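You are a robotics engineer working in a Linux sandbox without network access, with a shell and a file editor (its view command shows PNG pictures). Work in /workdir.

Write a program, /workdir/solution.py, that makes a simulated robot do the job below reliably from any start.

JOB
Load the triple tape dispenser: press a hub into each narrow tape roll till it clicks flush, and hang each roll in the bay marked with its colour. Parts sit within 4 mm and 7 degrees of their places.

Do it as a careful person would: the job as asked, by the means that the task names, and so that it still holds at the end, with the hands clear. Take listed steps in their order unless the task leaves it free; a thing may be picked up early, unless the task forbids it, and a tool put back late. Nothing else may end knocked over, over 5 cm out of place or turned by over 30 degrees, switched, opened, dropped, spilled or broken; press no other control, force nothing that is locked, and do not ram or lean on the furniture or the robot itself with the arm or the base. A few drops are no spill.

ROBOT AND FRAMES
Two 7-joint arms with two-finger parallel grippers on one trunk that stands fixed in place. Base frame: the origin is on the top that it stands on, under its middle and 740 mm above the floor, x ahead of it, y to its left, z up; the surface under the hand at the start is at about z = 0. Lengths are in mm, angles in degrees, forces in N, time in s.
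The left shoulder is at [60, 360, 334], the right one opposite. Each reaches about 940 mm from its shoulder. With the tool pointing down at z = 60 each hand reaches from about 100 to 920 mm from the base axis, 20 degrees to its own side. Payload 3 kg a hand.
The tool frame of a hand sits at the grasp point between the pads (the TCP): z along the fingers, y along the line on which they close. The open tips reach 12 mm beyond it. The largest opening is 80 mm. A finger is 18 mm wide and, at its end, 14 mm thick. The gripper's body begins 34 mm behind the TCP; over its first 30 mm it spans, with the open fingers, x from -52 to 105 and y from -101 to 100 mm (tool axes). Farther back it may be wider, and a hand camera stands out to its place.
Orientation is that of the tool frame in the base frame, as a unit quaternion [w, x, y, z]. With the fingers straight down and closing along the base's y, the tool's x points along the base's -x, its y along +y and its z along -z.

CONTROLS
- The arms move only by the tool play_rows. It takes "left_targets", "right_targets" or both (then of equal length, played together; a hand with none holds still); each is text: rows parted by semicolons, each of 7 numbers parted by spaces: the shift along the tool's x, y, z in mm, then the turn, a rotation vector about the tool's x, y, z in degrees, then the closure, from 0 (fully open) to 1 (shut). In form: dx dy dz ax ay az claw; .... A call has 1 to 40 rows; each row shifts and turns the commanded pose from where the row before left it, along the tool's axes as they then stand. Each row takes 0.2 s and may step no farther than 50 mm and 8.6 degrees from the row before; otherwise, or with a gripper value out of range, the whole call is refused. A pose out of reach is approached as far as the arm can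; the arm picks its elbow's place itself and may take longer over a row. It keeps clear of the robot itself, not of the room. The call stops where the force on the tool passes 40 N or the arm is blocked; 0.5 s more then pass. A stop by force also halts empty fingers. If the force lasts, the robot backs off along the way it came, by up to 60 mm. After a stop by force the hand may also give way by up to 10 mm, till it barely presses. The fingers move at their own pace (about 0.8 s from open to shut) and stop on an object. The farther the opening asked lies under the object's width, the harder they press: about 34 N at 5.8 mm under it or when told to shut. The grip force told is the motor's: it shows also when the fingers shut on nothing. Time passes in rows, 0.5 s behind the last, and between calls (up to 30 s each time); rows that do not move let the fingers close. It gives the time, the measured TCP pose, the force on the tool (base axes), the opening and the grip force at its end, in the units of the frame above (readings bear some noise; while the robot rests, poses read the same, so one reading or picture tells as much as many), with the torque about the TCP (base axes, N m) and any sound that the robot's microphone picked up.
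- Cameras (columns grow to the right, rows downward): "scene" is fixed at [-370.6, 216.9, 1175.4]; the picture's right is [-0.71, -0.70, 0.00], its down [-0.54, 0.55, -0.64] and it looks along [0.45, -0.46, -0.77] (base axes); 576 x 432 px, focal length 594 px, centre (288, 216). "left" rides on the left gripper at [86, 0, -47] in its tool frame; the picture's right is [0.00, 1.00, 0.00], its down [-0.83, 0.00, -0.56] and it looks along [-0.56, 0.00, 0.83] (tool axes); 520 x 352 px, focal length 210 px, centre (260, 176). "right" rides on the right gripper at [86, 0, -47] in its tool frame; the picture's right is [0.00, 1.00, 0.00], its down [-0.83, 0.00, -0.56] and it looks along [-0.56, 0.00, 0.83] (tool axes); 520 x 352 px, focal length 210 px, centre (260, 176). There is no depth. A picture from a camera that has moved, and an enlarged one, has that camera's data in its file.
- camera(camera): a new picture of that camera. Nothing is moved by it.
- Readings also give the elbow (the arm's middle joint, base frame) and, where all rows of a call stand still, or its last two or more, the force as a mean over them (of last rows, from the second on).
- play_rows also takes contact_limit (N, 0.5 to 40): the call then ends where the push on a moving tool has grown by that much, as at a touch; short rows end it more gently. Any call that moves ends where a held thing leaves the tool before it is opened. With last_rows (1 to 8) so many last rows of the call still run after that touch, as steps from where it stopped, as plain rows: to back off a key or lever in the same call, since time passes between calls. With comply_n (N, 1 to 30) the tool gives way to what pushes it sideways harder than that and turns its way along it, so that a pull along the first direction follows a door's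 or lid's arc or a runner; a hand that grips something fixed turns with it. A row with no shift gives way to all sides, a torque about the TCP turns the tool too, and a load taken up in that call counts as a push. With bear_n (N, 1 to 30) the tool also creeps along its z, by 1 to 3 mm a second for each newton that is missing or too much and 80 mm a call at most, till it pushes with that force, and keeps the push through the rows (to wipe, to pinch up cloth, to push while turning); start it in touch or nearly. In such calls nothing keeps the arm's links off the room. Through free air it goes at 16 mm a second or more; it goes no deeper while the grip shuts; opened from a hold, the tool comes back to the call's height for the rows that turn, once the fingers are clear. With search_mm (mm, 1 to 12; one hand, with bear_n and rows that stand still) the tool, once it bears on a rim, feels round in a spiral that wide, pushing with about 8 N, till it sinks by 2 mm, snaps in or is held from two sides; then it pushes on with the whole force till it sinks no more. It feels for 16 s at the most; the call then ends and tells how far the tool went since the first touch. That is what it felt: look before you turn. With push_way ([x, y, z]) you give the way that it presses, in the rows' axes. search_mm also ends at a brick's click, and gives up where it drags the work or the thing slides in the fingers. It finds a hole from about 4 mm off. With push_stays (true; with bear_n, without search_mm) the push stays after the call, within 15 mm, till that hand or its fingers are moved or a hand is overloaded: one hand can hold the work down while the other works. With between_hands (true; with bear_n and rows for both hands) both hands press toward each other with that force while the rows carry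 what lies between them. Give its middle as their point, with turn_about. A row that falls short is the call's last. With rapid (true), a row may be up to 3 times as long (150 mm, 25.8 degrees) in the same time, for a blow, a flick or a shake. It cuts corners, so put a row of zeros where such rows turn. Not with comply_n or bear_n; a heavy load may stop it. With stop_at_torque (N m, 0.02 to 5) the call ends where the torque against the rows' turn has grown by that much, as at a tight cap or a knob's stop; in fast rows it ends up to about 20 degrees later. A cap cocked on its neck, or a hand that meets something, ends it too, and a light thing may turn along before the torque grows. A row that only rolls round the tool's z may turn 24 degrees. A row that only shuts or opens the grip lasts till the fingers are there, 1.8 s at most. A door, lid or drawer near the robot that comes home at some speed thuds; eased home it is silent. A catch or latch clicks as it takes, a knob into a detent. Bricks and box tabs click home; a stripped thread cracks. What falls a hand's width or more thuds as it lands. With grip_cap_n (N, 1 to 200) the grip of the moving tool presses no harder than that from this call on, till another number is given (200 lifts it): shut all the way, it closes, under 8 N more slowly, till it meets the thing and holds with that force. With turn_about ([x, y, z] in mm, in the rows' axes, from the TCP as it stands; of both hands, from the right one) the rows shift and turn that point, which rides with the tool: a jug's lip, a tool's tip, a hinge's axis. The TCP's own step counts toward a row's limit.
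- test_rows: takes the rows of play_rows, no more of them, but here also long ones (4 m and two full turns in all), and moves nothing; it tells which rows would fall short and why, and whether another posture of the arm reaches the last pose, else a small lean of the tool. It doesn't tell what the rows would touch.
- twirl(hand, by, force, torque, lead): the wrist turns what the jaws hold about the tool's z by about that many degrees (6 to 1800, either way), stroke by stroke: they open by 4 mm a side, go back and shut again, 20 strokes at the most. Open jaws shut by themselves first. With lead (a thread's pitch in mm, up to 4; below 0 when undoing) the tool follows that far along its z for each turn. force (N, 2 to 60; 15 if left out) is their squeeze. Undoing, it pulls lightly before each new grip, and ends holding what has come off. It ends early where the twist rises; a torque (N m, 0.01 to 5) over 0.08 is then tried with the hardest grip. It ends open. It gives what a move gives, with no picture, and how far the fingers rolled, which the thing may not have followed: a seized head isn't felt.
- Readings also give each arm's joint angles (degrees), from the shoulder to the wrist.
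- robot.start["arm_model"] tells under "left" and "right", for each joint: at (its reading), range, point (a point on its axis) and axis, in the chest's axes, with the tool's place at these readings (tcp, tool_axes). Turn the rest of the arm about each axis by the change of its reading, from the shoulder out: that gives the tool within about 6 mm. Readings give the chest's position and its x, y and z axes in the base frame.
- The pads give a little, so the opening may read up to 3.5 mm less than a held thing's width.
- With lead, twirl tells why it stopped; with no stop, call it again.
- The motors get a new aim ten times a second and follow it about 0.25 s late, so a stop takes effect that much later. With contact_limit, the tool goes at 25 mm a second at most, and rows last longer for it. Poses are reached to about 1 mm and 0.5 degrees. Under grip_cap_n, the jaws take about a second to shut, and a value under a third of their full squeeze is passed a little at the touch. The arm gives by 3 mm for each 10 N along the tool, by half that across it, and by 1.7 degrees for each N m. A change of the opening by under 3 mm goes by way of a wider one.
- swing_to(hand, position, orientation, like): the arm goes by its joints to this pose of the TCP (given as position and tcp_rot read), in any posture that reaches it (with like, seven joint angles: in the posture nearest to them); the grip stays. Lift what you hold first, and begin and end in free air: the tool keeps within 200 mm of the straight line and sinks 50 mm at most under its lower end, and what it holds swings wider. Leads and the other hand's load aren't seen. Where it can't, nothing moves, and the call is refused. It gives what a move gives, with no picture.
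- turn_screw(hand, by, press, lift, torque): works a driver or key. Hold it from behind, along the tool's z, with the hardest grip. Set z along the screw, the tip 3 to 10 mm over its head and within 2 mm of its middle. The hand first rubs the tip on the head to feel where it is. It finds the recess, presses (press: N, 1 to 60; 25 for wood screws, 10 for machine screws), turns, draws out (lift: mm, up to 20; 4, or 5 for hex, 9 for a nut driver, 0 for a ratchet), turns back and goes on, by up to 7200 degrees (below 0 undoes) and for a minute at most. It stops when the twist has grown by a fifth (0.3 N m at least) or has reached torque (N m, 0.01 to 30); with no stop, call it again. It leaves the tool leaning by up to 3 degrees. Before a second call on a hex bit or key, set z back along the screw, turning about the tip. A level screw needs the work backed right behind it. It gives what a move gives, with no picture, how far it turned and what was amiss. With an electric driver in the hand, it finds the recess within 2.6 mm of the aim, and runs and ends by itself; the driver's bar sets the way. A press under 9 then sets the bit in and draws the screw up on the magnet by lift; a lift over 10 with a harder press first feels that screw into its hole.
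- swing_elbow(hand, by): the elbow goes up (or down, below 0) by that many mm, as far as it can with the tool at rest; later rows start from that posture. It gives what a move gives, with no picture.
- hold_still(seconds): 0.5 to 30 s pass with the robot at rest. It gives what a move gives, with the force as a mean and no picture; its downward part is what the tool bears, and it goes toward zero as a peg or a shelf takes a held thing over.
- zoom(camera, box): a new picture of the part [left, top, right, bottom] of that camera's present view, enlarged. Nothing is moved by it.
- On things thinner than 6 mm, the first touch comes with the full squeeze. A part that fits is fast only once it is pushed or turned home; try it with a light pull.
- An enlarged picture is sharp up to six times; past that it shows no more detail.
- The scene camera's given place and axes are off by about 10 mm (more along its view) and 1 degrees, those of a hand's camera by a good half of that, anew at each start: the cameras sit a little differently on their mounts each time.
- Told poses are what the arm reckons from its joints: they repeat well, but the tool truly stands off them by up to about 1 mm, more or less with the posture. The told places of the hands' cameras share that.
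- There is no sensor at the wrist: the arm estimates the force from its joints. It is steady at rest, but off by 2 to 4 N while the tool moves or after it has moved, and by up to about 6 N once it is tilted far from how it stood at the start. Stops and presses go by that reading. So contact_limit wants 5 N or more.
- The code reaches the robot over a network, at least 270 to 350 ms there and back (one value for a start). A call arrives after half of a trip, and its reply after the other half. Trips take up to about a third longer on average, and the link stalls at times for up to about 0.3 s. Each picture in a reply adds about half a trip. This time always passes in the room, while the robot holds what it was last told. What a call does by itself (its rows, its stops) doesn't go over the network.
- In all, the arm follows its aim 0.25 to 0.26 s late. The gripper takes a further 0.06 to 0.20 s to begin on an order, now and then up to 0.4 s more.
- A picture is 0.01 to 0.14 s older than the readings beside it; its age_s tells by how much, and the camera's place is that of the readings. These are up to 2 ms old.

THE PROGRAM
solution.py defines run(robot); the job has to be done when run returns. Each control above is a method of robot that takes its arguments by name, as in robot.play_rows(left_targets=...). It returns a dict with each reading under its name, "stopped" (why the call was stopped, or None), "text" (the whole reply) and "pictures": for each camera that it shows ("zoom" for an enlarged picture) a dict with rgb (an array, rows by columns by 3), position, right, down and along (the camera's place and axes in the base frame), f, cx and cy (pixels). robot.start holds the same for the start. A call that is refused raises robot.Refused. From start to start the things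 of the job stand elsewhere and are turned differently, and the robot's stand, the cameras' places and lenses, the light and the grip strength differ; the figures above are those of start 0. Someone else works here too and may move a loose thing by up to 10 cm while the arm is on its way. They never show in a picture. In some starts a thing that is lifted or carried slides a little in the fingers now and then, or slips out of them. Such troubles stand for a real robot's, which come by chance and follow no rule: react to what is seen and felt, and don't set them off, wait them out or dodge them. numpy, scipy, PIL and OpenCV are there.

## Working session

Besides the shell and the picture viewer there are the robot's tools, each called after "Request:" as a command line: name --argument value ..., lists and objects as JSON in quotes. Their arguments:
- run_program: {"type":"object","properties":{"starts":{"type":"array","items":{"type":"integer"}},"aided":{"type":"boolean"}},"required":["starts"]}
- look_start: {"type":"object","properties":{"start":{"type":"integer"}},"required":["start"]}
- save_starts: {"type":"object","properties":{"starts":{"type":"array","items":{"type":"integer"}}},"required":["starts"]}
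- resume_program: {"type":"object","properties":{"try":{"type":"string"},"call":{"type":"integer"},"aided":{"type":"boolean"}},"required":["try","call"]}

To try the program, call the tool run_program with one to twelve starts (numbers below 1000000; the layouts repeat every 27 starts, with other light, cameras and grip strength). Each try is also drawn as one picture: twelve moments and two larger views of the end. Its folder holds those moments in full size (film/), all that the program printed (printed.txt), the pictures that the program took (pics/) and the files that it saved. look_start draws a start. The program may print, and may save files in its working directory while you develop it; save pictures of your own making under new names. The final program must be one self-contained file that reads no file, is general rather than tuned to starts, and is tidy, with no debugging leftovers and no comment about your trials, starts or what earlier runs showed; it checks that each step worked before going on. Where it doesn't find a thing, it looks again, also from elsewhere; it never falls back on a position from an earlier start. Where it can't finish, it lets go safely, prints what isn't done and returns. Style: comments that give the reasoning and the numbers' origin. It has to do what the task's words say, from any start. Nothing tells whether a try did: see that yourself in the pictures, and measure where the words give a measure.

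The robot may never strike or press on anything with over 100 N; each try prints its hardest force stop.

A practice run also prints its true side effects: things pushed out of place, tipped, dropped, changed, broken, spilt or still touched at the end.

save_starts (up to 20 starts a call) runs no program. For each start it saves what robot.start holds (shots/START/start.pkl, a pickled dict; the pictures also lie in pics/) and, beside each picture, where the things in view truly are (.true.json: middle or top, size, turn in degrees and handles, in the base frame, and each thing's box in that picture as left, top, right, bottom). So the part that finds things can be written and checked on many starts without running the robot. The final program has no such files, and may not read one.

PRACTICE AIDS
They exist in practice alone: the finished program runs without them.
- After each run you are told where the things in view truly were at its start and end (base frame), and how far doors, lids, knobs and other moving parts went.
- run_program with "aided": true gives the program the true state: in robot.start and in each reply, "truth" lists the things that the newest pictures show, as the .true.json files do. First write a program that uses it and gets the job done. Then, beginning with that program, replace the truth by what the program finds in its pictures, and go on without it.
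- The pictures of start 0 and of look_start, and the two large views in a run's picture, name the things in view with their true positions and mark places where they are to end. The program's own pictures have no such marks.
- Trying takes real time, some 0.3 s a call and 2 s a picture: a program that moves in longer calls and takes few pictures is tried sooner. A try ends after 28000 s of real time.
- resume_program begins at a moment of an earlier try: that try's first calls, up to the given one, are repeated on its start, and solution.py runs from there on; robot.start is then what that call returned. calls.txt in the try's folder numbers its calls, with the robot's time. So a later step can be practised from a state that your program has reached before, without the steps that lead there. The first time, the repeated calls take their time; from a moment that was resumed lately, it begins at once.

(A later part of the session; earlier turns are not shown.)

```bash
cd /workdir && cat src/d_bench.py
```

```text
# --------------------------------------------------------------------------------- the bench

class Part:
    """A roll (with its colour) or a hub, where it was last seen."""

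    def __init__(self, pose, colour=None):
        self.pose, self.colour = pose, colour
        self.name = f"the {colour} roll" if colour else "a hub"
        self.radius = ROLL_R if colour else HUB_R
        self.outline = roll_outline(colour) if colour else hub_outline
        self.set_aside = False


BACK_WALL = 748.0  # its x; the bench ends 15 short of it
TURNS = [Pose(R=face @ rot(turn * Z)) for face in (np.eye(3), DOWN) for turn in range(0, 360, 10)]


def parts_in(view):
    rolls = [Part(pose, colour) for colour in BAY_X if (pose := lying_roll(view, colour))]
    return rolls + [Part(pose) for pose in standing_hubs(view)]


class Bench:
    """What is known of the bench, and where the right hand has room on it."""

    def __init__(self):
        self.dispenser = self.board = self.leaflet = None
        self.middle = None              # the work place's y: the dispenser's, when first seen
        self.rolls, self.hubs = {}, []  # the hubs are those that are not in a roll
        # The colours that have a hub in them, and those of them whose hub has snapped home.
        self.filled, self.pressed = set(), set()
        self.lean = self.turn = 0  # of the hand and the wrist, where there is a choice
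        self.slack = 0             # how much of the hulls' margin a hold may use up

    def parts(self, but=()):
        return [part for part in (*self.rolls.values(), *self.hubs) if part not in but]

    def add(self, part):
        """Notes a part that was seen, unless it is known already. A hub may be in a roll."""
        if part.colour:
            self.rolls.setdefault(part.colour, part)
            self.rolls = {c: self.rolls[c] for c in BAY_X if c in self.rolls}
            return
        # Stacked parts have their middles 24 or more apart, so a nearer hub is in the roll.
        around = {c for c, roll in self.rolls.items() if norm(part.pose.p - roll.pose.p) < 18}
        self.filled |= around
        if not around and all(norm(part.pose.p - hub.pose.p) > 30 for hub in self.hubs):
            self.hubs.append(part)

    def could_lie(self, part, pose):
        """Whether a lost part can be at this pose, given what else is known."""
        # A part in a bay sinks little more than its radius into the dispenser's hull.
        return -self.gap(pose(drum_points(part.radius)), [part]) < 1.25 * part.radius and not any(
            norm(other.pose.p - pose.p) < 20 for other in self.parts(but=[part])
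            if not part.colour and not self.bare(other))

    def missing(self):
        return ([Part(None, colour) for colour in BAY_X if colour not in self.rolls]
                + [Part(None) for _ in range(3 - len(self.hubs) - len(self.filled))])

    def move_dispenser(self, pose):
        for roll in list(filter(self.hangs, self.parts())):
            roll.pose = pose @ self.dispenser.inverse() @ roll.pose
        if not self.dispenser:
            self.middle = pose.p[1]
        self.dispenser = pose

    def at_hand(self):
        """The parts that are not finished and have nothing on them."""
        return [part for part in self.parts() if not self.hangs(part) and not self.covered(part)]

    def bare(self, part):
        return part.colour is not None and part.colour not in self.filled

    def unhung(self):
        return [c for c in BAY_X if c not in self.rolls or not self.hangs(self.rolls[c])]

    def blockers(self, but=()):
        return [(part.pose, part.radius) for part in self.parts(but)]

    def bay(self, colour):
        return self.dispenser @ Pose([BAY_X[colour], SLOT_Y, AXLE_Z], frame(X, Y))

    def hangs(self, part):
        if part.colour not in self.pressed:
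            return False
        off = self.bay(part.colour).inverse() @ part.pose
        return norm(off.p) < 8 and off.tilt < 7  # with a pin out of its slot it is 12 or more off

    def seated(self, part):
        """Whether it is a roll that lies flat over a hole; the pin has 10 mm of play there."""
        off = part.pose.p - HALF * Z - self.board(HOLES)
        return part.colour is not None and part.pose.tilt < 3 and norm(off).min() < 6

    @property
    def wall(self):
        """The side wall's y at its nearest.

        The work place ends 610 or more to the right of its middle and 335 of the roll board's,
        and the robot's stand needs the room up to -550.
        """
        if not self.dispenser:
            return -550
        return min(max(self.middle - 610, self.board.p[1] - 335 if self.board else -np.inf), -550)

    def to_walls(self, points):
        return np.minimum(points[:, 1] - self.wall, BACK_WALL - points[:, 0])

    def gaps(self, points, but=()):
        """The distance from each point to anything known."""
        # The feet of both arms, as wide as the robot keeps clear of them, and its pole.
        gaps = [to_cylinder(points - [x, y, 0], radius, 340)
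                for x, y, radius in ((60, 360, 102), (60, -360, 102), (0, 0, 65))]
        for part in self.parts(but):
            local = part.pose.local(points)
            gaps += [to_cylinder(local, part.radius, HALF), to_cylinder(local, PIN_R, PIN_HALF)]
        if self.dispenser:
            gaps.append(to_dispenser(self.dispenser.local(points)))
        if self.leaflet:
            gaps.append(to_leaflet(self.leaflet.local(points)))
        return np.min([*gaps, self.to_walls(points)], axis=0)

    def gap(self, points, but=()):
        return self.gaps(points, but).min()

    def overhang(self, points):
        """How far the points reach, on average, to where other things may stand.

        Leaflets stand at the back from x = 440 on. This job's is the rightmost, and ends at most
        330 right of the middle. Another job's parts, 45 high, begin 345 left of the middle.
        """
        x, y, z = points.T
        middle = self.middle if self.dispenser else y
        end = self.leaflet.p[1] - SHEET_HALF - 10 if self.leaflet else middle - 330
        leaflets = np.minimum.reduce([x - 440 - 0.45 * z, 285 - z, y - end])
        return np.maximum(leaflets, np.minimum(y - middle - 345, 55 - z)).clip(0).mean()

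    def room(self, tool, opening, part=None):
        """The hand's least distance to anything; the fingers may touch the given part."""
        hull = tool(HAND)
        return min(self.gap(hull, [part]), hull[:, 2].min() - BOARD_Z,
                   self.gap(tool(finger_points(opening)), [part]))

    def elbow_room(self, joints):
        """The distance of the elbow's housing, which reaches 125, to the side wall."""
        return -np.inf if joints is None else chain(joints)[3].p[1] - 125 - self.wall

    def foresee(self, joints, poses):
        """How many of the poses the arm will follow at ease, and how many clear of the wall."""
        least = min(self.elbow_room(joints) - 1, 0)
        easy = len(poses)
        for count, pose in enumerate(poses):
            joints = follow(joints, pose)
            room = self.elbow_room(joints)
            if room < 15 or (joints.clip(LOWEST, HIGHEST) != joints).any():
                easy = min(easy, count)
            if room < least:
                return easy, count
        return easy, len(poses)

    def best_hold(self, place, grip, part):
        """The best tool pose that has the part at this place in this grip, and its cost.

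        Rolls and hubs are round and alike on both faces, so the hand is free to turn about
        their axle and to come from either side.
        """
        best = (np.inf, None)
        for turn in TURNS:
            tool = place @ turn @ grip.pose.inverse()
            out = way_out(tool, grip)
            joints = posture(tool) if tool.axis[2] < -0.5 and out[2] > -0.2 else None
            if joints is None or abs(joints[4]) > 70:
                continue
            # The costs also favour an untwisted forearm and an elbow short of its stop. With the
            # wrist straight and its last joint near a stop, the whole arm would swing round.
            cost = (0.4 * abs(tool.tilt - self.lean) + 0.03 * abs(joints[6] - self.turn)
                    + 0.1 * abs(joints[4]) + 0.5 * max(0, joints[3] - 162)
                    + max(0, abs(joints[6] + 45) - 125) * (abs(joints[5]) < 12)
                    + 5 * self.overhang(tool(HAND)))
            if cost > best[0]:
                continue
            poses = [tool, above(tool)] + ([above(tool, up=out)] if out[2] < 0.9 else [])
            elbow = min(self.elbow_room(posture(pose)) for pose in poses)
            if elbow < 10:
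                continue
            room = min(self.room(pose, grip.opening, part) + self.slack * (pose is tool)
                       for pose in poses)
            cost += 0.12 * max(0, 18 - room) ** 2 + max(0, 45 - elbow)
            if room > 3 and cost < best[0]:  # parts and poses are good to about 1 mm each
                best = (cost, tool)
        return best

    def free(self, spot, part, margin=4):
        """Whether the part could lie at the spot."""
        return self.gap(spot + 0.9 * drum_points(part.radius), [part]) > margin and all(
            apart(other.pose.p, spot) > part.radius + other.radius + margin
            for other in self.parts(but=[part]) if other.pose.tilt < 45)

    def covered(self, part):
        """Whether another part lies on it or in it."""
        return any(apart(other.pose.p, part.pose.p) < part.radius + other.radius - 12
                   and other.pose.p[2] > part.pose.p[2] + (-5 if part.colour else 5)
                   for other in self.parts(but=[part]) if other.pose.tilt < 60)

    def spare_spot(self, part):
        """The nearest empty place on the bench where the arm can take the part at any lean."""
        def cost(spot):  # in easy reach, off the holes, and with room for the gripper's body
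            return (apart(spot, part.pose.p) + 10 * max(0, abs(apart(spot, SHOULDER) - 450) - 110)
                    + 20 * max(0, ROLL_R + part.radius + 15 - apart(spot, holes).min())
                    + 3 * max(0, 110 - self.gap(spot[None] + 90 * Z, [part]))
                    + sum(1000 * (not self.free(spot, part, margin)) for margin in (5, 20, 45)))

        holes = self.board(HOLES)
        ys = self.middle + np.arange(-440, 281, 30)
        return min(grid(range(170, 381, 30), ys, [0]), key=cost)

    def spare_places(self, part):
        """Places at a spare spot, with their costs. It stands only if it cannot be laid flat."""
        spot = self.spare_spot(part)
        places = {Pose(spot + part.radius * Z, frame(axle, Z)): 100 for axle in spokes(8)[:4]}
        return {Pose(spot + (HALF if self.bare(part) else PIN_HALF) * Z): 0, **places}

    def within_reach(self, tool, elbow=30):
        """The pose, moved out from the arm's foot as far as the arm needs to take it."""
        outward = unit((tool.p - SHOULDER) * [1, 1, 0])
        for extra in np.arange(0, 540 - apart(tool.p, SHOULDER), 10):
            pose = tool + extra * outward
            if self.elbow_room(posture(pose)) > elbow and apart(pose(HAND), SHOULDER).min() > 104:
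                return pose
        return tool

    def way(self, start, goal, opening, part, grip, lowest=0, elbow=30):
        """The lowest clear way round the arm's foot; a part that slips has not far to fall."""
        def load(tool):
            return (tool @ grip.pose)(drum_points(part.radius)) if part else tool.p[None]

        def room(tool):
            over = self.overhang(np.r_[tool(HAND), load(tool)])
            return min(self.room(tool, opening, part), self.gap(load(tool), [part]),
                       load(tool)[:, 2].min() - BOARD_Z, 25) - 10 * over

        def cleared(tool):  # a part leaves and enters the dispenser straight up and down
            sunk = self.dispenser and to_dispenser(self.dispenser.local(load(tool))).min() < 8
            return cleared(tool + 10 * Z) if sunk else tool

        def straight(tool):
            return from_polar(to_polar(tool) * [1, 1, 1, 1, 0, 0])

        first, last = cleared(start), cleared(goal)
        needed = min(room(first), room(last), 22) - 2
        if apart(start.p, goal.p) > 170:  # rise first, in case something is moved into the way
            lowest = max(lowest, goal.p[2] - 60)
        best = (-np.inf, None)
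        for height in (z for z in (0, 110, 160, 200, 260, 330) if z >= lowest):
            tops = [end + max(0, height - end.p[2]) * Z for end in (first, last)]
            one, other = self.within_reach(tops[0], elbow), self.within_reach(tops[1])
            # A leaning hand sweeps wide as it turns, so it may straighten up aloft or as it rises.
            for middle in ([one, other], [one, straight(one), straight(other), other],
                           [self.within_reach(straight(top), elbow) for top in tops]):
                poses = map(self.within_reach, through([start, first, *middle, last, goal])[:-1])
                poses = through([start, *poses, goal])
                least = min(room(cleared(pose) if min(apart(pose.p, [start.p, goal.p])) < 1
                                 else pose) for pose in poses)
                if least > needed:
                    return poses
                if least - height / 100 > best[0]:
                    best = (least - height / 100, poses)
        return best[1]


def relate_readings(views):
    """How the told TCP, which moves go by, follows from the camera's told pose.

    Gives their steady offset of about 1 mm in the base frame, and the tool's pose in the
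    camera's frame. Turning the hand between the views tells the two apart.
    """
    terms = np.concatenate([np.c_[-np.eye(3), view.told.R] for view in views])
    gaps = np.concatenate([view.tool.p - view.told.p for view in views])
    offset, place = np.linalg.lstsq(terms, gaps, rcond=None)[0].reshape(2, 3)
    axes = Rotation.from_matrix([view.told.R.T @ view.tool.R for view in views]).mean()
    return offset, Pose(place, axes.as_matrix())


# A mark (with its colour) or the end of a hub's pin, as one view shows it.
Sight = collections.namedtuple("Sight", "view pixel height colour")


def landmarks(view):
    if dispenser := dispenser_in(view):
        for colour, x in BAY_X.items():
            yield Sight(view, view.pixel(dispenser([x, MARK_Y, MARK_Z])), MARK_Z, colour)
    for hub in standing_hubs(view):
        hub, support = fit([view], hub, pin_outline, FLAT, (2, 1.5))
        if support > 0.8:
            yield Sight(view, view.pixel(hub(PIN_HALF * Z)), PIN_TOP, None)


def calibrate(views):
    """Finds how the camera sits on its mount, from marks and pins seen from several sides."""
    readings = relate_readings(views)

    def corrected(mount):
        for view in views:
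            view.correct(mount, *readings)
        return views

    def sights_with(mount):
        return [sight for view in corrected(mount) for sight in landmarks(view)]

    def spot(sight):
        return sight.view.ground(sight.pixel, sight.height)

    def misses(x):
        corrected(x[:6])
        # A mount is off by about 5 mm, twice that along the view, and by 0.6 degrees.
        errors = [x[:3] / [5, 5, 10], x[3:6] / 0.6]
        for point, group in zip(x[6:].reshape(-1, 3), groups):
            # A pin's height is the less sure one, as a hub may stand on the bench or on a board.
            errors.append([(point[2] - group[0].height) / (0.3 if group[0].colour else 3)])
            # A fitted outline gives its middle to about a quarter of a pixel.
            errors += [(sight.view.pixel(point) - sight.pixel) / 0.25 for sight in group]
        return np.concatenate(errors)

    # Landmarks are known by their size, so the search begins at the range that shows the most.
    mount = max((np.r_[along * Z, 0 * Z] for along in (0, -16, 16, -32, 32)),
                key=lambda mount: len(sights_with(mount)))
    for tolerance, loss in ((45, "soft_l1"), (8, "cauchy")):
        sights = sights_with(mount)
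        groups = [group for colour in (*BAY_X, None)
                  for group in clusters([s for s in sights if s.colour == colour], spot, tolerance)
                  if len(group) > 1]
        if sum(map(len, groups)) < 9:
            raise Setback("too few marks and pins were seen to calibrate the camera")
        x = least_squares(misses, np.r_[mount, *(spot(group[0]) for group in groups)],
                          loss=loss, f_scale=2).x
        mount = x[:6]
    if (abs(misses(x)) > 3).mean() > 0.15 or max(map(len, groups)) < 4:
        raise Setback("the views do not agree on how the camera sits")
    return (mount, *readings)


def clusters(items, place, tolerance):
    groups = []
    for item in items:
        for group in groups:
            if apart(np.mean([place(member) for member in group], axis=0), place(item)) < tolerance:
                group.append(item)
                break
        else:
            groups.append([item])
    return groups


def settle(views, part, guess):
    """A part's pose from several views; level or upright at its resting height if that fits."""
    pose, support = fit(views, guess, part.outline, FREE, (10, 6, 4, 2.5, 1.5))
    if views[0].dispenser and to_dispenser(views[0].dispenser.local(pose.p)) < 0:
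        return pose, support
    # It rests on the bench or a board: on a face, on its pin's end or on its edge. A hub lies on
    # its face only where a hole takes the pin.
    if pose.tilt < 4:
        heights = [PIN_HALF, BOARD_Z + HALF, BOARD_Z + PIN_HALF] + ([HALF] if part.colour else [])
        axes, freedom = frame(Z, X), FLAT
    elif pose.tilt > 86:
        heights = [part.radius, BOARD_Z + part.radius]
        axes, freedom = frame(pose.axis * [1, 1, 0], Z), ON_EDGE
    else:
        return pose, support
    height = min(heights, key=lambda z: abs(z - pose.p[2]))
    if abs(height - max(pose.p[2], min(heights))) > 4.5:  # it lies on something else
        return pose, support
    resting = Pose(views[0].ground(views[0].pixel(pose.p), height), axes)
    return fit(views, resting, part.outline, freedom, (3, 2, 1.5))
```

```bash
cd /workdir && cat src/e_job.py | head -290
```

```text
# ----------------------------------------------------------------------------------- the job

# The left arm goes by way of LEFT_VIA to wait high over its own side, with its elbow up.
LEFT_VIA = Pose([350, 250, 550], down(180))
LEFT_PARK, LEFT_PARK_JOINTS = Pose([328, 172, 895], down(145, -65)), [35, -45, 0, 100, 0, 60, 0]
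# Where the bench is looked at from: x, and y from the middle. Each view spans 600 by 900.
SURVEY = [(330, -270), (340, 60), (300, 260), (190, -240), (185, 200), (410, -400), (380, -90),
          (520, -440), (550, -370)]
SWING_Z = 150.0  # the hand may sink while the arm changes its posture
MOST_STEPS = 80  # an undisturbed job takes 13
MOST_SETBACKS = 9  # in a row
MOST_ASIDES = 10  # moves that only make room


class Job:
    def __init__(self, robot):
        self.robot = robot
        self.arm, self.left = Arm(robot, "right"), Arm(robot, "left")
        self.bench = Bench()
        self.calibration = None
        self.view = None              # the latest picture
        self.held = self.grip = None  # what the hand holds, and how
        self.asides = 0

    # Moving and looking

    def travel(self, goal):
        """Goes to the goal. The elbow drifts sideways on the way, which costs reach and may bring
        it to the wall; before it does, it is set upright where there is air under the hand."""
        arm, bench = self.arm, self.bench
        trip = (arm.pose, goal, arm.opening, self.held, self.grip)
        poses = bench.way(*trip)
        if bench.foresee(arm.joints, poses)[0] < len(poses):
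            poses = bench.way(*trip, lowest=SWING_Z, elbow=80)  # the drift takes up to 50
        upright = False
        while poses:
            count, clear = bench.foresee(arm.joints, poses)
            if count < len(poses):
                halts = [i for i, pose in enumerate([arm.pose, *poses])
                         if pose.p[2] > SWING_Z and (i or not upright)] or [len(poses)]
                count = max((i for i in halts if i <= count), default=halts[0])
            if count > clear:
                raise Setback("the elbow would touch the wall")
            if count:
                arm.go(*poses[:count])
            poses, upright = poses[count:], True
            if poses and (joints := posture(arm.pose)) is not None:
                with contextlib.suppress(self.robot.Refused):
                    arm.swing(arm.pose, joints)

    def look(self):
        picture = self.robot.camera(camera="right")["pictures"]["right"]
        self.view = View(picture, self.arm.pose, self.arm.opening)
        if self.calibration:
            self.view.correct(*self.calibration)
        return self.view

    def look_over(self, x, y, z=320.0, turn=None, pitch=30.0):
        """A picture from above (x, y). At a pitch of 30 the camera looks straight down."""
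        out = np.array([x, y, SHOULDER[2]]) - SHOULDER
        short = max(0, norm(out) - 560)  # this far the arm reaches at that height and pitch
        if turn is None:  # where the arm falls short, the picture's long side points outward
            turn = 80 if short else 0
        tool = Pose([x, y, z] - short * unit(out), down(bearing(out) + 180 - turn, pitch))
        if self.bench.to_walls(tool(HAND)).min() < 40:  # the pitch leans the wrist outward
            tool = tool @ Pose(R=rot(-pitch * Y))
        self.travel(self.bench.within_reach(tool))
        if not self.held:
            self.arm.jaws(80)
        return self.look()

    def look_at(self, points, near):
        """A picture that shows the points, from a pose as close to the given one as will do."""
        def cost(tool):  # reach, room and a steep, full view weigh far more than a detour
            view = self.view.moved(tool, self.arm.opening).past(self.load(tool))
            slant = 1 - unit(view.eye.p - points)[:, 2].min()
            room = self.bench.room(tool, view.opening, self.held)
            return (600 * (1 - view.shows(points).mean()) + 1000 * max(0, slant - 0.25)
                    + 0.3 * norm(tool.p - near.p) + 100 * self.bench.overhang(tool(HAND))
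                    + 30 * max(0, 15 - room) + 1000 * (self.bench.elbow_room(posture(tool)) < 30))

        # With its side of the hand lowered, the camera would look too far along the bench.
        near = near @ Pose(R=rot(max(0, -10 - to_polar(near)[5]) * Y))
        shifts = [0 * Z, *50 * spokes(8), *100 * spokes(8), *150 * spokes(8)]
        self.travel(min((self.bench.within_reach(near + shift) for shift in shifts), key=cost))
        return self.look()

    def load(self, tool):
        return [(tool @ self.grip.pose, self.held.radius)] if self.held else []

    def view_of(self, part, view):
        """The view, less what the hand's load and the other things hide of this part."""
        return view.past(self.bench.blockers(but=[part, self.held]) + self.load(view.tool),
                         self.bench.dispenser)

    def begin(self, shift):
        """Clears the bench of the left arm, and calibrates the right hand's camera."""
        if self.left.pose.p[2] < 800:
            for arm in (self.left, self.arm):  # first up, clear of the leaflets
                arm.go(arm.pose + max(0, 340 - arm.pose.p[2]) * Z)
            self.left.go(LEFT_VIA)
            self.left.swing(LEFT_PARK, LEFT_PARK_JOINTS)
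        views = [self.look_over(330 + shift, -40), self.look_over(430, -310 + shift)]
        for view in views:  # new tries also allow for a camera that is far off along its view
            view.eye = view.told @ Pose(shift * Z)
        things = [hub.p for view in views for hub in standing_hubs(view)]
        for pose in filter(None, map(dispenser_in, views)):
            self.bench.move_dispenser(pose)
            things.append(pose(MARK_Y * Y))
        if not things:
            raise Setback("neither a hub nor the dispenser is in sight")
        # Turn the wrist over the one where the arm is most at ease.
        x, y, _ = min(things, key=lambda p: abs(apart(p, SHOULDER) - 420) + abs(p[0] - 280))
        views += [self.look_over(x + shift, y, 200, turn, 0) for turn in (80, -5, -90, -175)]
        self.calibration = calibrate(views)
        return views

    # Finding the things

    def survey(self, views=(), shift=0):
        """Finds all the things anew, from more and more places till none is missing."""
        seen, earlier = {view: parts_in(view) for view in views}, self.bench.parts()
        if self.bench.pressed:  # the bays show best from straight above
            view = self.look_over(*self.bench.bay("green").p[:2] + shift)
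            seen[view] = parts_in(view)
        for count, (x, y) in enumerate(SURVEY):
            view = self.look_over(x + shift, (self.bench.middle or 0) + y + shift)
            seen[view] = parts_in(view)
            if count and not (missing := self.gather(seen, earlier, thorough=count > 1)):
                return
        raise Setback(f"not found: {', '.join(missing)}")

    def gather(self, seen, earlier, thorough):
        """Merges the sightings of the views into the bench; tells what is missing."""
        bench, views = self.bench, list(seen)
        if not any(map(self.locate_dispenser, reversed(views))):
            return ["the dispenser"]
        bench.leaflet = leaflet_behind(views, bench.dispenser) or bench.leaflet
        sights = [(view, part) for view in reversed(views) for part in seen[view]]
        bench.rolls, bench.hubs = {}, []
        for colour in (*BAY_X, None):
            if colour in bench.filled and (pose := self.hanging(colour, views)):
                bench.rolls[colour] = Part(pose, colour)
            groups = clusters([s for s in sights if s[1].colour == colour],
                              lambda sight: sight[1].pose.p, 15)
            for group in sorted(groups, key=len, reverse=True):
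                part = group[0][1]
                part.pose, support = settle([view for view, _ in group], part, part.pose)
                if len(group) > 1 and support > 0.55:
                    bench.add(part)
        for part in bench.missing() if thorough else []:
            part.pose = self.search(part, views)
            if part.pose:
                bench.add(part)
        for part in earlier:  # one that another has fallen on cannot be seen, but is still there
            if bench.covered(part) and part.colour in [lost.colour for lost in bench.missing()]:
                bench.add(part)
        board = roll_board([view.past(bench.blockers()) for view in views])
        bench.board = board or bench.board
        return [part.name for part in bench.missing()] + ([] if board else ["the roll board"])

    def search(self, part, views):
        """The pose of a part that may be anywhere and any way up, or None."""
        def ours(points):  # the other job has black parts too, from 480 left of the middle on
            return points[..., 1] < bench.middle + 420

        def vacant(points):
            return (bench.gaps(points, but=[part]) > 3) & ours(points)

        bench, best = self.bench, (None, 0.42)
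        for middle in colour_clouds(views, part.colour or "dark", vacant):
            steep = sorted((view for view in views if view.shows(middle)),
                           key=lambda view: -unit(view.eye.p - middle)[2])[:3]
            steep = [self.view_of(part, view) for view in steep]
            pose, support = settle(steep, part, any_pose(steep, part.colour or "dark", middle))
            support -= 0.1 * (len(steep) < 2)  # one view leaves the range unsure
            # An outline that lies behind a known part has only borrowed that part's edges.
            rim = pose(drum_points(part.radius))
            in_sight = max(view.past(view.blockers).shows(rim).mean() for view in steep) > 0.35
            if support > best[1] and in_sight and ours(pose.p) and bench.could_lie(part, pose):
                best = (pose, support)
        return best[0]

    def hanging(self, colour, views):
        """The pose of this roll if it stands in its bay."""
        views = [view.past([], self.bench.dispenser) for view in views]
        pose, support = fit(views, self.bench.bay(colour), roll_outline(colour),
                            np.array([0.5, 0.5, 2, 0.3, 0.3, 0]), (4, 2.5, 1.5))
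        rim = pose(drum_points(ROLL_R) * [1, 1, 0.8])
        coloured = max(share_of(view, colour, rim) for view in views)
        # An empty bay's walls give edges too, so the colour has to be there as well.
        return pose if support > 0.45 and coloured > 0.5 else None

    def locate_dispenser(self, view):
        """Updates the dispenser's pose; tells whether the view shows it."""
        view = view.past(self.load(view.tool))
        if pose := dispenser_in(view):
            mark = pose([0, MARK_Y, MARK_Z])
            guess = pose + (view.ground(view.pixel(mark), MARK_Z) - mark)
            self.bench.move_dispenser(fit([view], guess, marks_outline, FLAT_TURN, (3, 1.5))[0])
        return pose is not None

    def seek_dispenser(self):
        x, y, _ = self.bench.dispenser(MARK_Y * Y)
        if not any(self.locate_dispenser(self.look_over(min(x + dx, 440), y + dy))
                   for dx, dy in ((30, 0), (110, 110), (0, -130), (-60, 130))):
            raise Setback("the dispenser's marks are not in sight")

    def find(self, part, near):
        """Looks at a part from close by and updates its pose. Gives the view."""
        bench = self.bench
        rim, dispenser = part.pose(drum_points(part.radius + 8)), bench.dispenser
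        whole = self.look_at(rim, near)
        if dispenser_has_moved(whole, dispenser):
            self.seek_dispenser()
            if apart(dispenser.p, bench.dispenser.p) > 8:
                raise Moved("the dispenser has been moved")
            whole = self.look_at(rim, near)
        view = self.view_of(part, whole)
        pose, support = settle([view], part, part.pose)
        if support < 0.5:
            pose = next((seen.pose for seen in parts_in(whole) if seen.colour == part.colour
                         and bench.gap(seen.pose.p[None], [part]) > 0), None)
            if pose:
                pose = settle([view], part, pose)[0]
            else:
                pose = self.search(part, [whole, self.look_at(rim, near + 90 * Z)])
            if pose is None or apart(pose.p, part.pose.p) > 130:
                raise Setback(f"{part.name} is no longer where it was")
        shift, part.pose = apart(pose.p, part.pose.p), pose
        if shift > 8 or bench.hangs(part):
            raise Moved(f"{part.name} has moved")
        return view

    # Taking and putting down

    def hold_for(self, place, grip, part):
        """The hold for a planned step, which may use up the 3 mm that the plan left spare."""
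        for shift in (0 * Z, 3 * Z, *3 * spokes(8)):
            if tool := self.bench.best_hold(place + shift, grip, part)[1]:
                return tool + -shift
        raise Moved(f"there is no room for the hand with {part.name}")

    def grasp(self, part, grip):
        """Shuts the fingers on a part, after two looks at it from close by."""
        arm = self.arm
        arm.jaws(grip.opening)
        views = [self.find(part, above(self.hold_for(part.pose, grip, part), 100))]
        tool = self.hold_for(part.pose, grip, part)
        self.travel(above(tool, up=way_out(tool, grip)))
        # A second, slanted view gives height and tilt, and shows that the part is still there.
        views.append(self.view_of(part, self.look()))
        pose, _ = settle(views, part, part.pose)
        if fit(views[1:], pose, part.outline, FREE / 50, (2, 1.5))[1] < 0.4:
            raise Moved(f"{part.name} has moved")
        part.pose = turned_like(pose, tool @ grip.pose)
        tool = part.pose @ grip.pose.inverse()
        if arm.feel(tool + 30 * way_out(tool, grip), tool) > 4:
            raise Setback(f"the fingers met something on the way to {part.name}")
        arm.sounds.clear()
        arm.jaws(0)
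        if not arm.holds(grip.width):
            raise Setback(f"the fingers missed {part.name}")
        self.held, self.grip = part, grip._replace(pose=arm.pose.inverse() @ part.pose)

    def take(self, part, grip):
        self.grasp(part, grip)
        self.arm.go(self.arm.pose + 30 * Z, above(self.arm.pose), step=15)

    def check_grip(self, view):
        """Measures how the held part sits now; it can slide and pivot between the pads."""
        part, guess = self.held, self.grip.pose
        if not self.arm.holds(self.grip.width):
            raise Setback(f"{part.name} has slipped out of the hand")
        # The pads set it square to them, and it stays so.
        closing = np.round(abs(guess.R[1]))
        square = frame(guess.axis * (Y if closing[2] else X + Z), guess.R[:, 0])
        guess = Pose(R=square @ guess.R.T) @ guess
        freedom = np.r_[10 - 8 * closing, 0.5 + 10 * closing]
        pose, support = None, 0.0
        for slide in (0 * Z, 8 * Z, 8 * X, -8 * X):
            other = fit([view], view.tool @ (guess + slide), part.outline, freedom,
                        (14, 8, 5, 3, 2))
            if other[1] > support + 0.05:
                pose, support = other
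            if support > 0.85:
                break
        if support < 0.45:
```

```bash
cd /workdir && cat src/e_job.py | tail -n +291
```

```text
            raise Setback(f"{part.name} does not sit in the hand as it should")
        self.grip = self.grip._replace(pose=view.tool.inverse() @ pose)

    def aim(self, tool):
        """Looks at the held part again, and shifts its hold by what it has slid since."""
        place = tool @ self.grip.pose
        self.check_grip(self.look())
        return turned_like(place, tool @ self.grip.pose) @ self.grip.pose.inverse()

    def release(self):
        arm = self.arm
        arm.jaws(self.grip.opening)
        self.held.pose, out = arm.pose @ self.grip.pose, way_out(arm.pose, self.grip)
        self.held = self.grip = None
        arm.go(arm.pose + 30 * out, above(arm.pose, up=out), step=20)

    def put(self, place):
        """Lowers the held part at this place till it touches, and lets go."""
        tool = self.hold_for(place, self.grip, self.held)
        self.travel(above(tool))
        tool = self.aim(tool)
        if self.arm.feel(tool + 25 * Z, tool) > 16:  # at a spare spot, a board may lie under it
            raise Setback(f"something is in the way of {self.held.name}")
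        self.release()

    def carry(self, part, places, most=np.inf):
        """Moves a part to the best of the places, given with their costs; tells if one would do."""
        bench = self.bench
        choices = [WALL_GRIPS] if bench.bare(part) else [PIN_GRIPS, CANTED_GRIPS]
        for grips in (*choices, edge_grips(part.radius), [] if part.colour else SPAN_GRIPS):
            best = (most, None, None)
            for grip in grips:
                first = bench.best_hold(part.pose, grip, part)[0]
                for place, cost in places.items():
                    cost += first + apart(place.p, part.pose.p) / 20
                    if cost < best[0]:
                        cost += bench.best_hold(place, grip, part)[0]
                    if cost < best[0]:
                        best = (cost, grip, place)
            if best[1]:
                self.take(part, best[1])
                self.put(best[2])
                return True
        return False

    # Pressing

    def check_seat(self, roll, grip):
        """Makes sure that the roll lies flat, and that a hole shows through its bore."""
        view = self.find(roll, above(self.hold_for(roll.pose, grip, roll), 120))
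        # One view from above tells little of the tilt, so ask whether a flat roll fits it.
        level = Pose(view.ground(view.pixel(roll.pose.p), BOARD_Z + HALF))
        roll.pose, flat = fit([view], level, roll.outline, FLAT, (3, 2, 1.5))
        hole, support = fit([view], roll.pose + -HALF * Z, hole_outline, FLAT, (7, 4, 2))
        if flat < 0.55 or support < 0.4 or apart(hole.p, roll.pose.p) > 7.5:
            raise Setback(f"{roll.name} does not lie over a hole")

    def press(self, hub, roll, grip):
        """Brings the hub to the roll. Its chamfer finds the bore from 2 off."""
        arm = self.arm
        self.take(hub, grip)
        for _ in range(3):
            self.check_seat(roll, self.grip)
            self.check_grip(self.view)
            tool = self.hold_for(roll.pose, self.grip, roll)
            self.travel(above(tool))
            tool = self.aim(tool)
            view = self.view_of(roll, self.view)
            if fit([view], roll.pose, roll.outline, FLAT / 50, (3, 2))[1] < 0.3:
                continue  # the roll is gone from under the hub
            if arm.feel(tool + 32 * Z, tool, step=3) < 14:  # on the rim it stops 20 to 24 short
                self.bench.hubs.remove(hub)
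                self.bench.filled.add(roll.colour)
                return self.push_home(roll)
            arm.go(above(tool), step=15)
        raise Setback(f"the hub does not enter {roll.name}")

    def push_home(self, roll):
        """Presses the hub down till it snaps; the board stops its drum flush with the roll."""
        arm = self.arm
        for force in (14, 25):  # gently first, and well under the 40 N at which the arm stops
            arm.play([np.zeros(6)] * 8, bear_n=force, push_way=(-Z @ arm.pose.R).tolist())
            proud = (arm.pose @ self.grip.pose).p[2] - BOARD_Z - HALF
            arm.play([np.r_[force / 4 * Z @ arm.pose.R, 0, 0, 0]])  # the arm gave 0.3 mm per N
            if arm.sounds[-1:] == ["snap"]:
                break
        self.release()
        # A hub that fell into the roll may have snapped before; it is then home, and silent.
        if arm.sounds[-1:] != ["snap"] and proud > 1:
            raise Setback(f"the hub has not snapped into {roll.name}")
        self.bench.pressed.add(roll.colour)

    # Hanging

    def hang(self, roll):
        """Lowers the held roll into its bay, with its pins in the slots."""
        arm, bench = self.arm, self.bench
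        self.grip = self.grip._replace(opening=BAY_OPENING)
        for _ in range(3):
            marks = bench.dispenser(grid(range(-75, 76, 25), [MARK_Y - 18, MARK_Y + 18], [MARK_Z]))
            tool = self.hold_for(bench.bay(roll.colour), self.grip, roll)
            if not self.locate_dispenser(self.look_at(marks, above(tool, 115))):
                self.seek_dispenser()
            tool = self.hold_for(bench.bay(roll.colour), self.grip, roll)
            self.travel(tool + 110 * Z)
            tool = self.aim(tool)
            if dispenser_has_moved(self.view, bench.dispenser):
                continue
            # At 85 up, the roll is 11 over the walls. On top of these its pins would stop 25 short.
            # It sinks the last 2 by itself, since a push on the pins can spring the hub's catch.
            if arm.feel(tool + 85 * Z, tool + 2 * Z) < 8:
                break
            arm.go(tool + 110 * Z, step=15)
        else:
            raise Setback(f"{roll.name} does not go into its bay")
        self.release()
        roll.pose = self.hanging(roll.colour, [self.look()]) or roll.pose + 25 * Z
        if arm.sounds[-1:] == ["pop"]:
            bench.pressed.discard(roll.colour)
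            raise Setback(f"the hub has come loose in {roll.name}")
        if not bench.hangs(roll):
            raise Setback(f"{roll.name} does not hang in its bay")

    # Choosing the next step. Each of these tells whether it found something to do.

    def pin_costs(self, part, place=None):
        return np.array([self.bench.best_hold(place or part.pose, grip, part)[0]
                         for grip in PIN_GRIPS])

    def seat_one(self):
        """Lays a roll over a hole of the board."""
        bench = self.bench
        moves = [(roll, Pose(hole + HALF * Z))
                 for roll in bench.at_hand() for hole in bench.board(HOLES)
                 if roll.colour not in {None, *bench.pressed} and not bench.seated(roll)
                 and bench.free(hole, roll)]
        moves.sort(key=lambda move: apart(move[0].pose.p, move[1].p))
        return any(self.pin_costs(roll, place).min() < np.inf and self.carry(roll, {place: 0})
                   for roll, place in moves)

    def press_one(self):
        bench = self.bench
        seated = list(filter(bench.seated, bench.at_hand()))
        for roll in seated:
            if roll.colour in bench.filled - bench.pressed:  # its hub sits loose
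                self.grasp(roll, PIN_GRIPS[self.pin_costs(roll).argmin()])
                self.push_home(roll)
                return True
        # A hub goes in with the lean that it was taken with, so pair them to suit both ends.
        hubs = [part for part in bench.at_hand() if not part.colour]
        rolls = list(filter(bench.bare, seated))[:len(hubs)]
        costs = {part: np.minimum(self.pin_costs(part), 1000) for part in rolls + hubs}
        hubs = min(itertools.permutations(hubs, len(rolls)), key=lambda hubs: sum(
            (costs[hub] + costs[roll]).min() for hub, roll in zip(hubs, rolls)))
        for hub, roll in zip(hubs, rolls):
            # If no lean suits both well, the hub is first moved to a spare spot instead.
            cost = costs[hub] + costs[roll]
            if cost.min() < min(costs[hub].min() + costs[roll].min() + 40, 1000):
                self.press(hub, roll, PIN_GRIPS[cost.argmin()])
                return True
        return False

    def stand_one(self):
        """Stands a pressed roll on its edge: the hand takes the pin at a lean of 45 degrees, and
        leans as far the other way. It stands 38 beside a free hole, so wholly on the board."""
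        bench = self.bench
        rolls = [part for part in bench.at_hand() if part.colour in bench.pressed]
        # The roll that is easiest to get at goes first, as that makes room for the others.
        for most, roll in itertools.product((90, 150, np.inf), rolls):
            spots = [hole for hole in bench.board(HOLES) if bench.free(hole, roll)]
            spots += [bench.spare_spot(roll)] if most > 90 else []
            places = [Pose(spot + ROLL_R * Z + 38 * axle, frame(axle, Z))
                      for spot in spots for axle in spokes(16)]
            if self.carry(roll, {place: bench.best_hold(place, edge_grips(ROLL_R)[0], roll)[0]
                                 for place in places
                                 if bench.gap(place(drum_points(ROLL_R)), [roll]) > 10}, most):
                return True
        return False

    def hang_one(self):
        """Takes a standing roll by its faces and hangs it in its bay."""
        bench = self.bench
        for roll, grip in itertools.product(bench.at_hand(), edge_grips(ROLL_R)):
            if (roll.colour in bench.pressed and roll.pose.tilt > 45
                    and bench.best_hold(roll.pose, grip, roll)[1]):
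                self.take(roll, grip)
                self.hang(roll)
                return True
        return False

    def set_one_aside(self, parts):
        """Moves a part that is in the way, or hard to get at, to a spare spot."""
        for part in sorted(parts, key=lambda part: -part.pose.p[2]):
            if (self.asides < MOST_ASIDES and not part.set_aside
                    and self.carry(part, self.bench.spare_places(part))):
                part.set_aside = True
                self.asides += 1
                return True
        return False

    def step(self):
        """Does the next thing that is due. All hubs go in before a roll is hung, if they can."""
        bench = self.bench
        waiting = [part for part in bench.at_hand()
                   if not bench.seated(part) and part.colour not in bench.pressed]
        # Where no hold has room to spare, a tight one is tried, as the hand feels its way in.
        for bench.slack in (0, 5):
            if self.seat_one() or self.press_one() or self.set_one_aside(waiting):
                return
        for bench.slack in (0, 5):
            if self.hang_one() or self.stand_one() or self.set_one_aside(bench.at_hand()):
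                return
        raise Setback("the hand cannot get at the parts that are left")

    def let_go(self):
        """After a setback: puts back what is still held, or aside, and draws the hand back."""
        arm = self.arm
        arm.note(self.robot.hold_still(seconds=1.0))
        if self.held and arm.sounds[-1:] == ["pop"]:
            self.bench.pressed.discard(self.held.colour)
        if self.held and arm.holds(self.grip.width):
            for place in (self.held.pose, *self.bench.spare_places(self.held)):
                if tool := self.bench.best_hold(place, self.grip, self.held)[1]:
                    break
            else:
                return self.set_down_here()
            self.travel(above(tool))
            arm.feel(tool + 30 * Z, tool)
            self.release()
        else:
            self.held = self.grip = None
            arm.jaws(min(80, arm.opening + 8))
            if arm.pose.p[2] < 260:
                arm.go(arm.pose + -15 * arm.pose.axis, above(arm.pose), step=20)

    def set_down_here(self):
        """The last resort for a part that cannot be taken back."""
        if self.held and self.arm.holds(self.grip.width):
            self.arm.feel(self.arm.pose + (15 - self.arm.pose.p[2]) * Z)
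            self.release()


def run(robot):
    job = Job(robot)
    setbacks, known, upset = 0, False, False
    for _ in range(MOST_STEPS):
        try:
            if upset:
                job.let_go()
                upset = False
            # New tries look from other places, and come at the parts from other sides.
            shift = (0, 30, -20)[setbacks % 3]
            job.bench.lean, job.bench.turn = ((0, 0), (20, -70), (10, 60))[setbacks // 2 % 3]
            if not known:
                job.survey(() if job.calibration else job.begin(shift), shift)
                if not job.bench.unhung():
                    return
            job.step()
            setbacks, known = 0, bool(job.bench.unhung())  # the finished job gets a last look
        except (Setback, robot.Refused) as setback:
            print(f"Setback: {setback}")
            setbacks, known, upset = setbacks + 1, isinstance(setback, Moved), True
            if setbacks == MOST_SETBACKS:
                break
    for way_to_let_go in (job.let_go, job.set_down_here):
        with contextlib.suppress(Setback, robot.Refused):
            way_to_let_go()
    print(f"Not done: no roll hangs in these bays: {', '.join(job.bench.unhung())}")
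```

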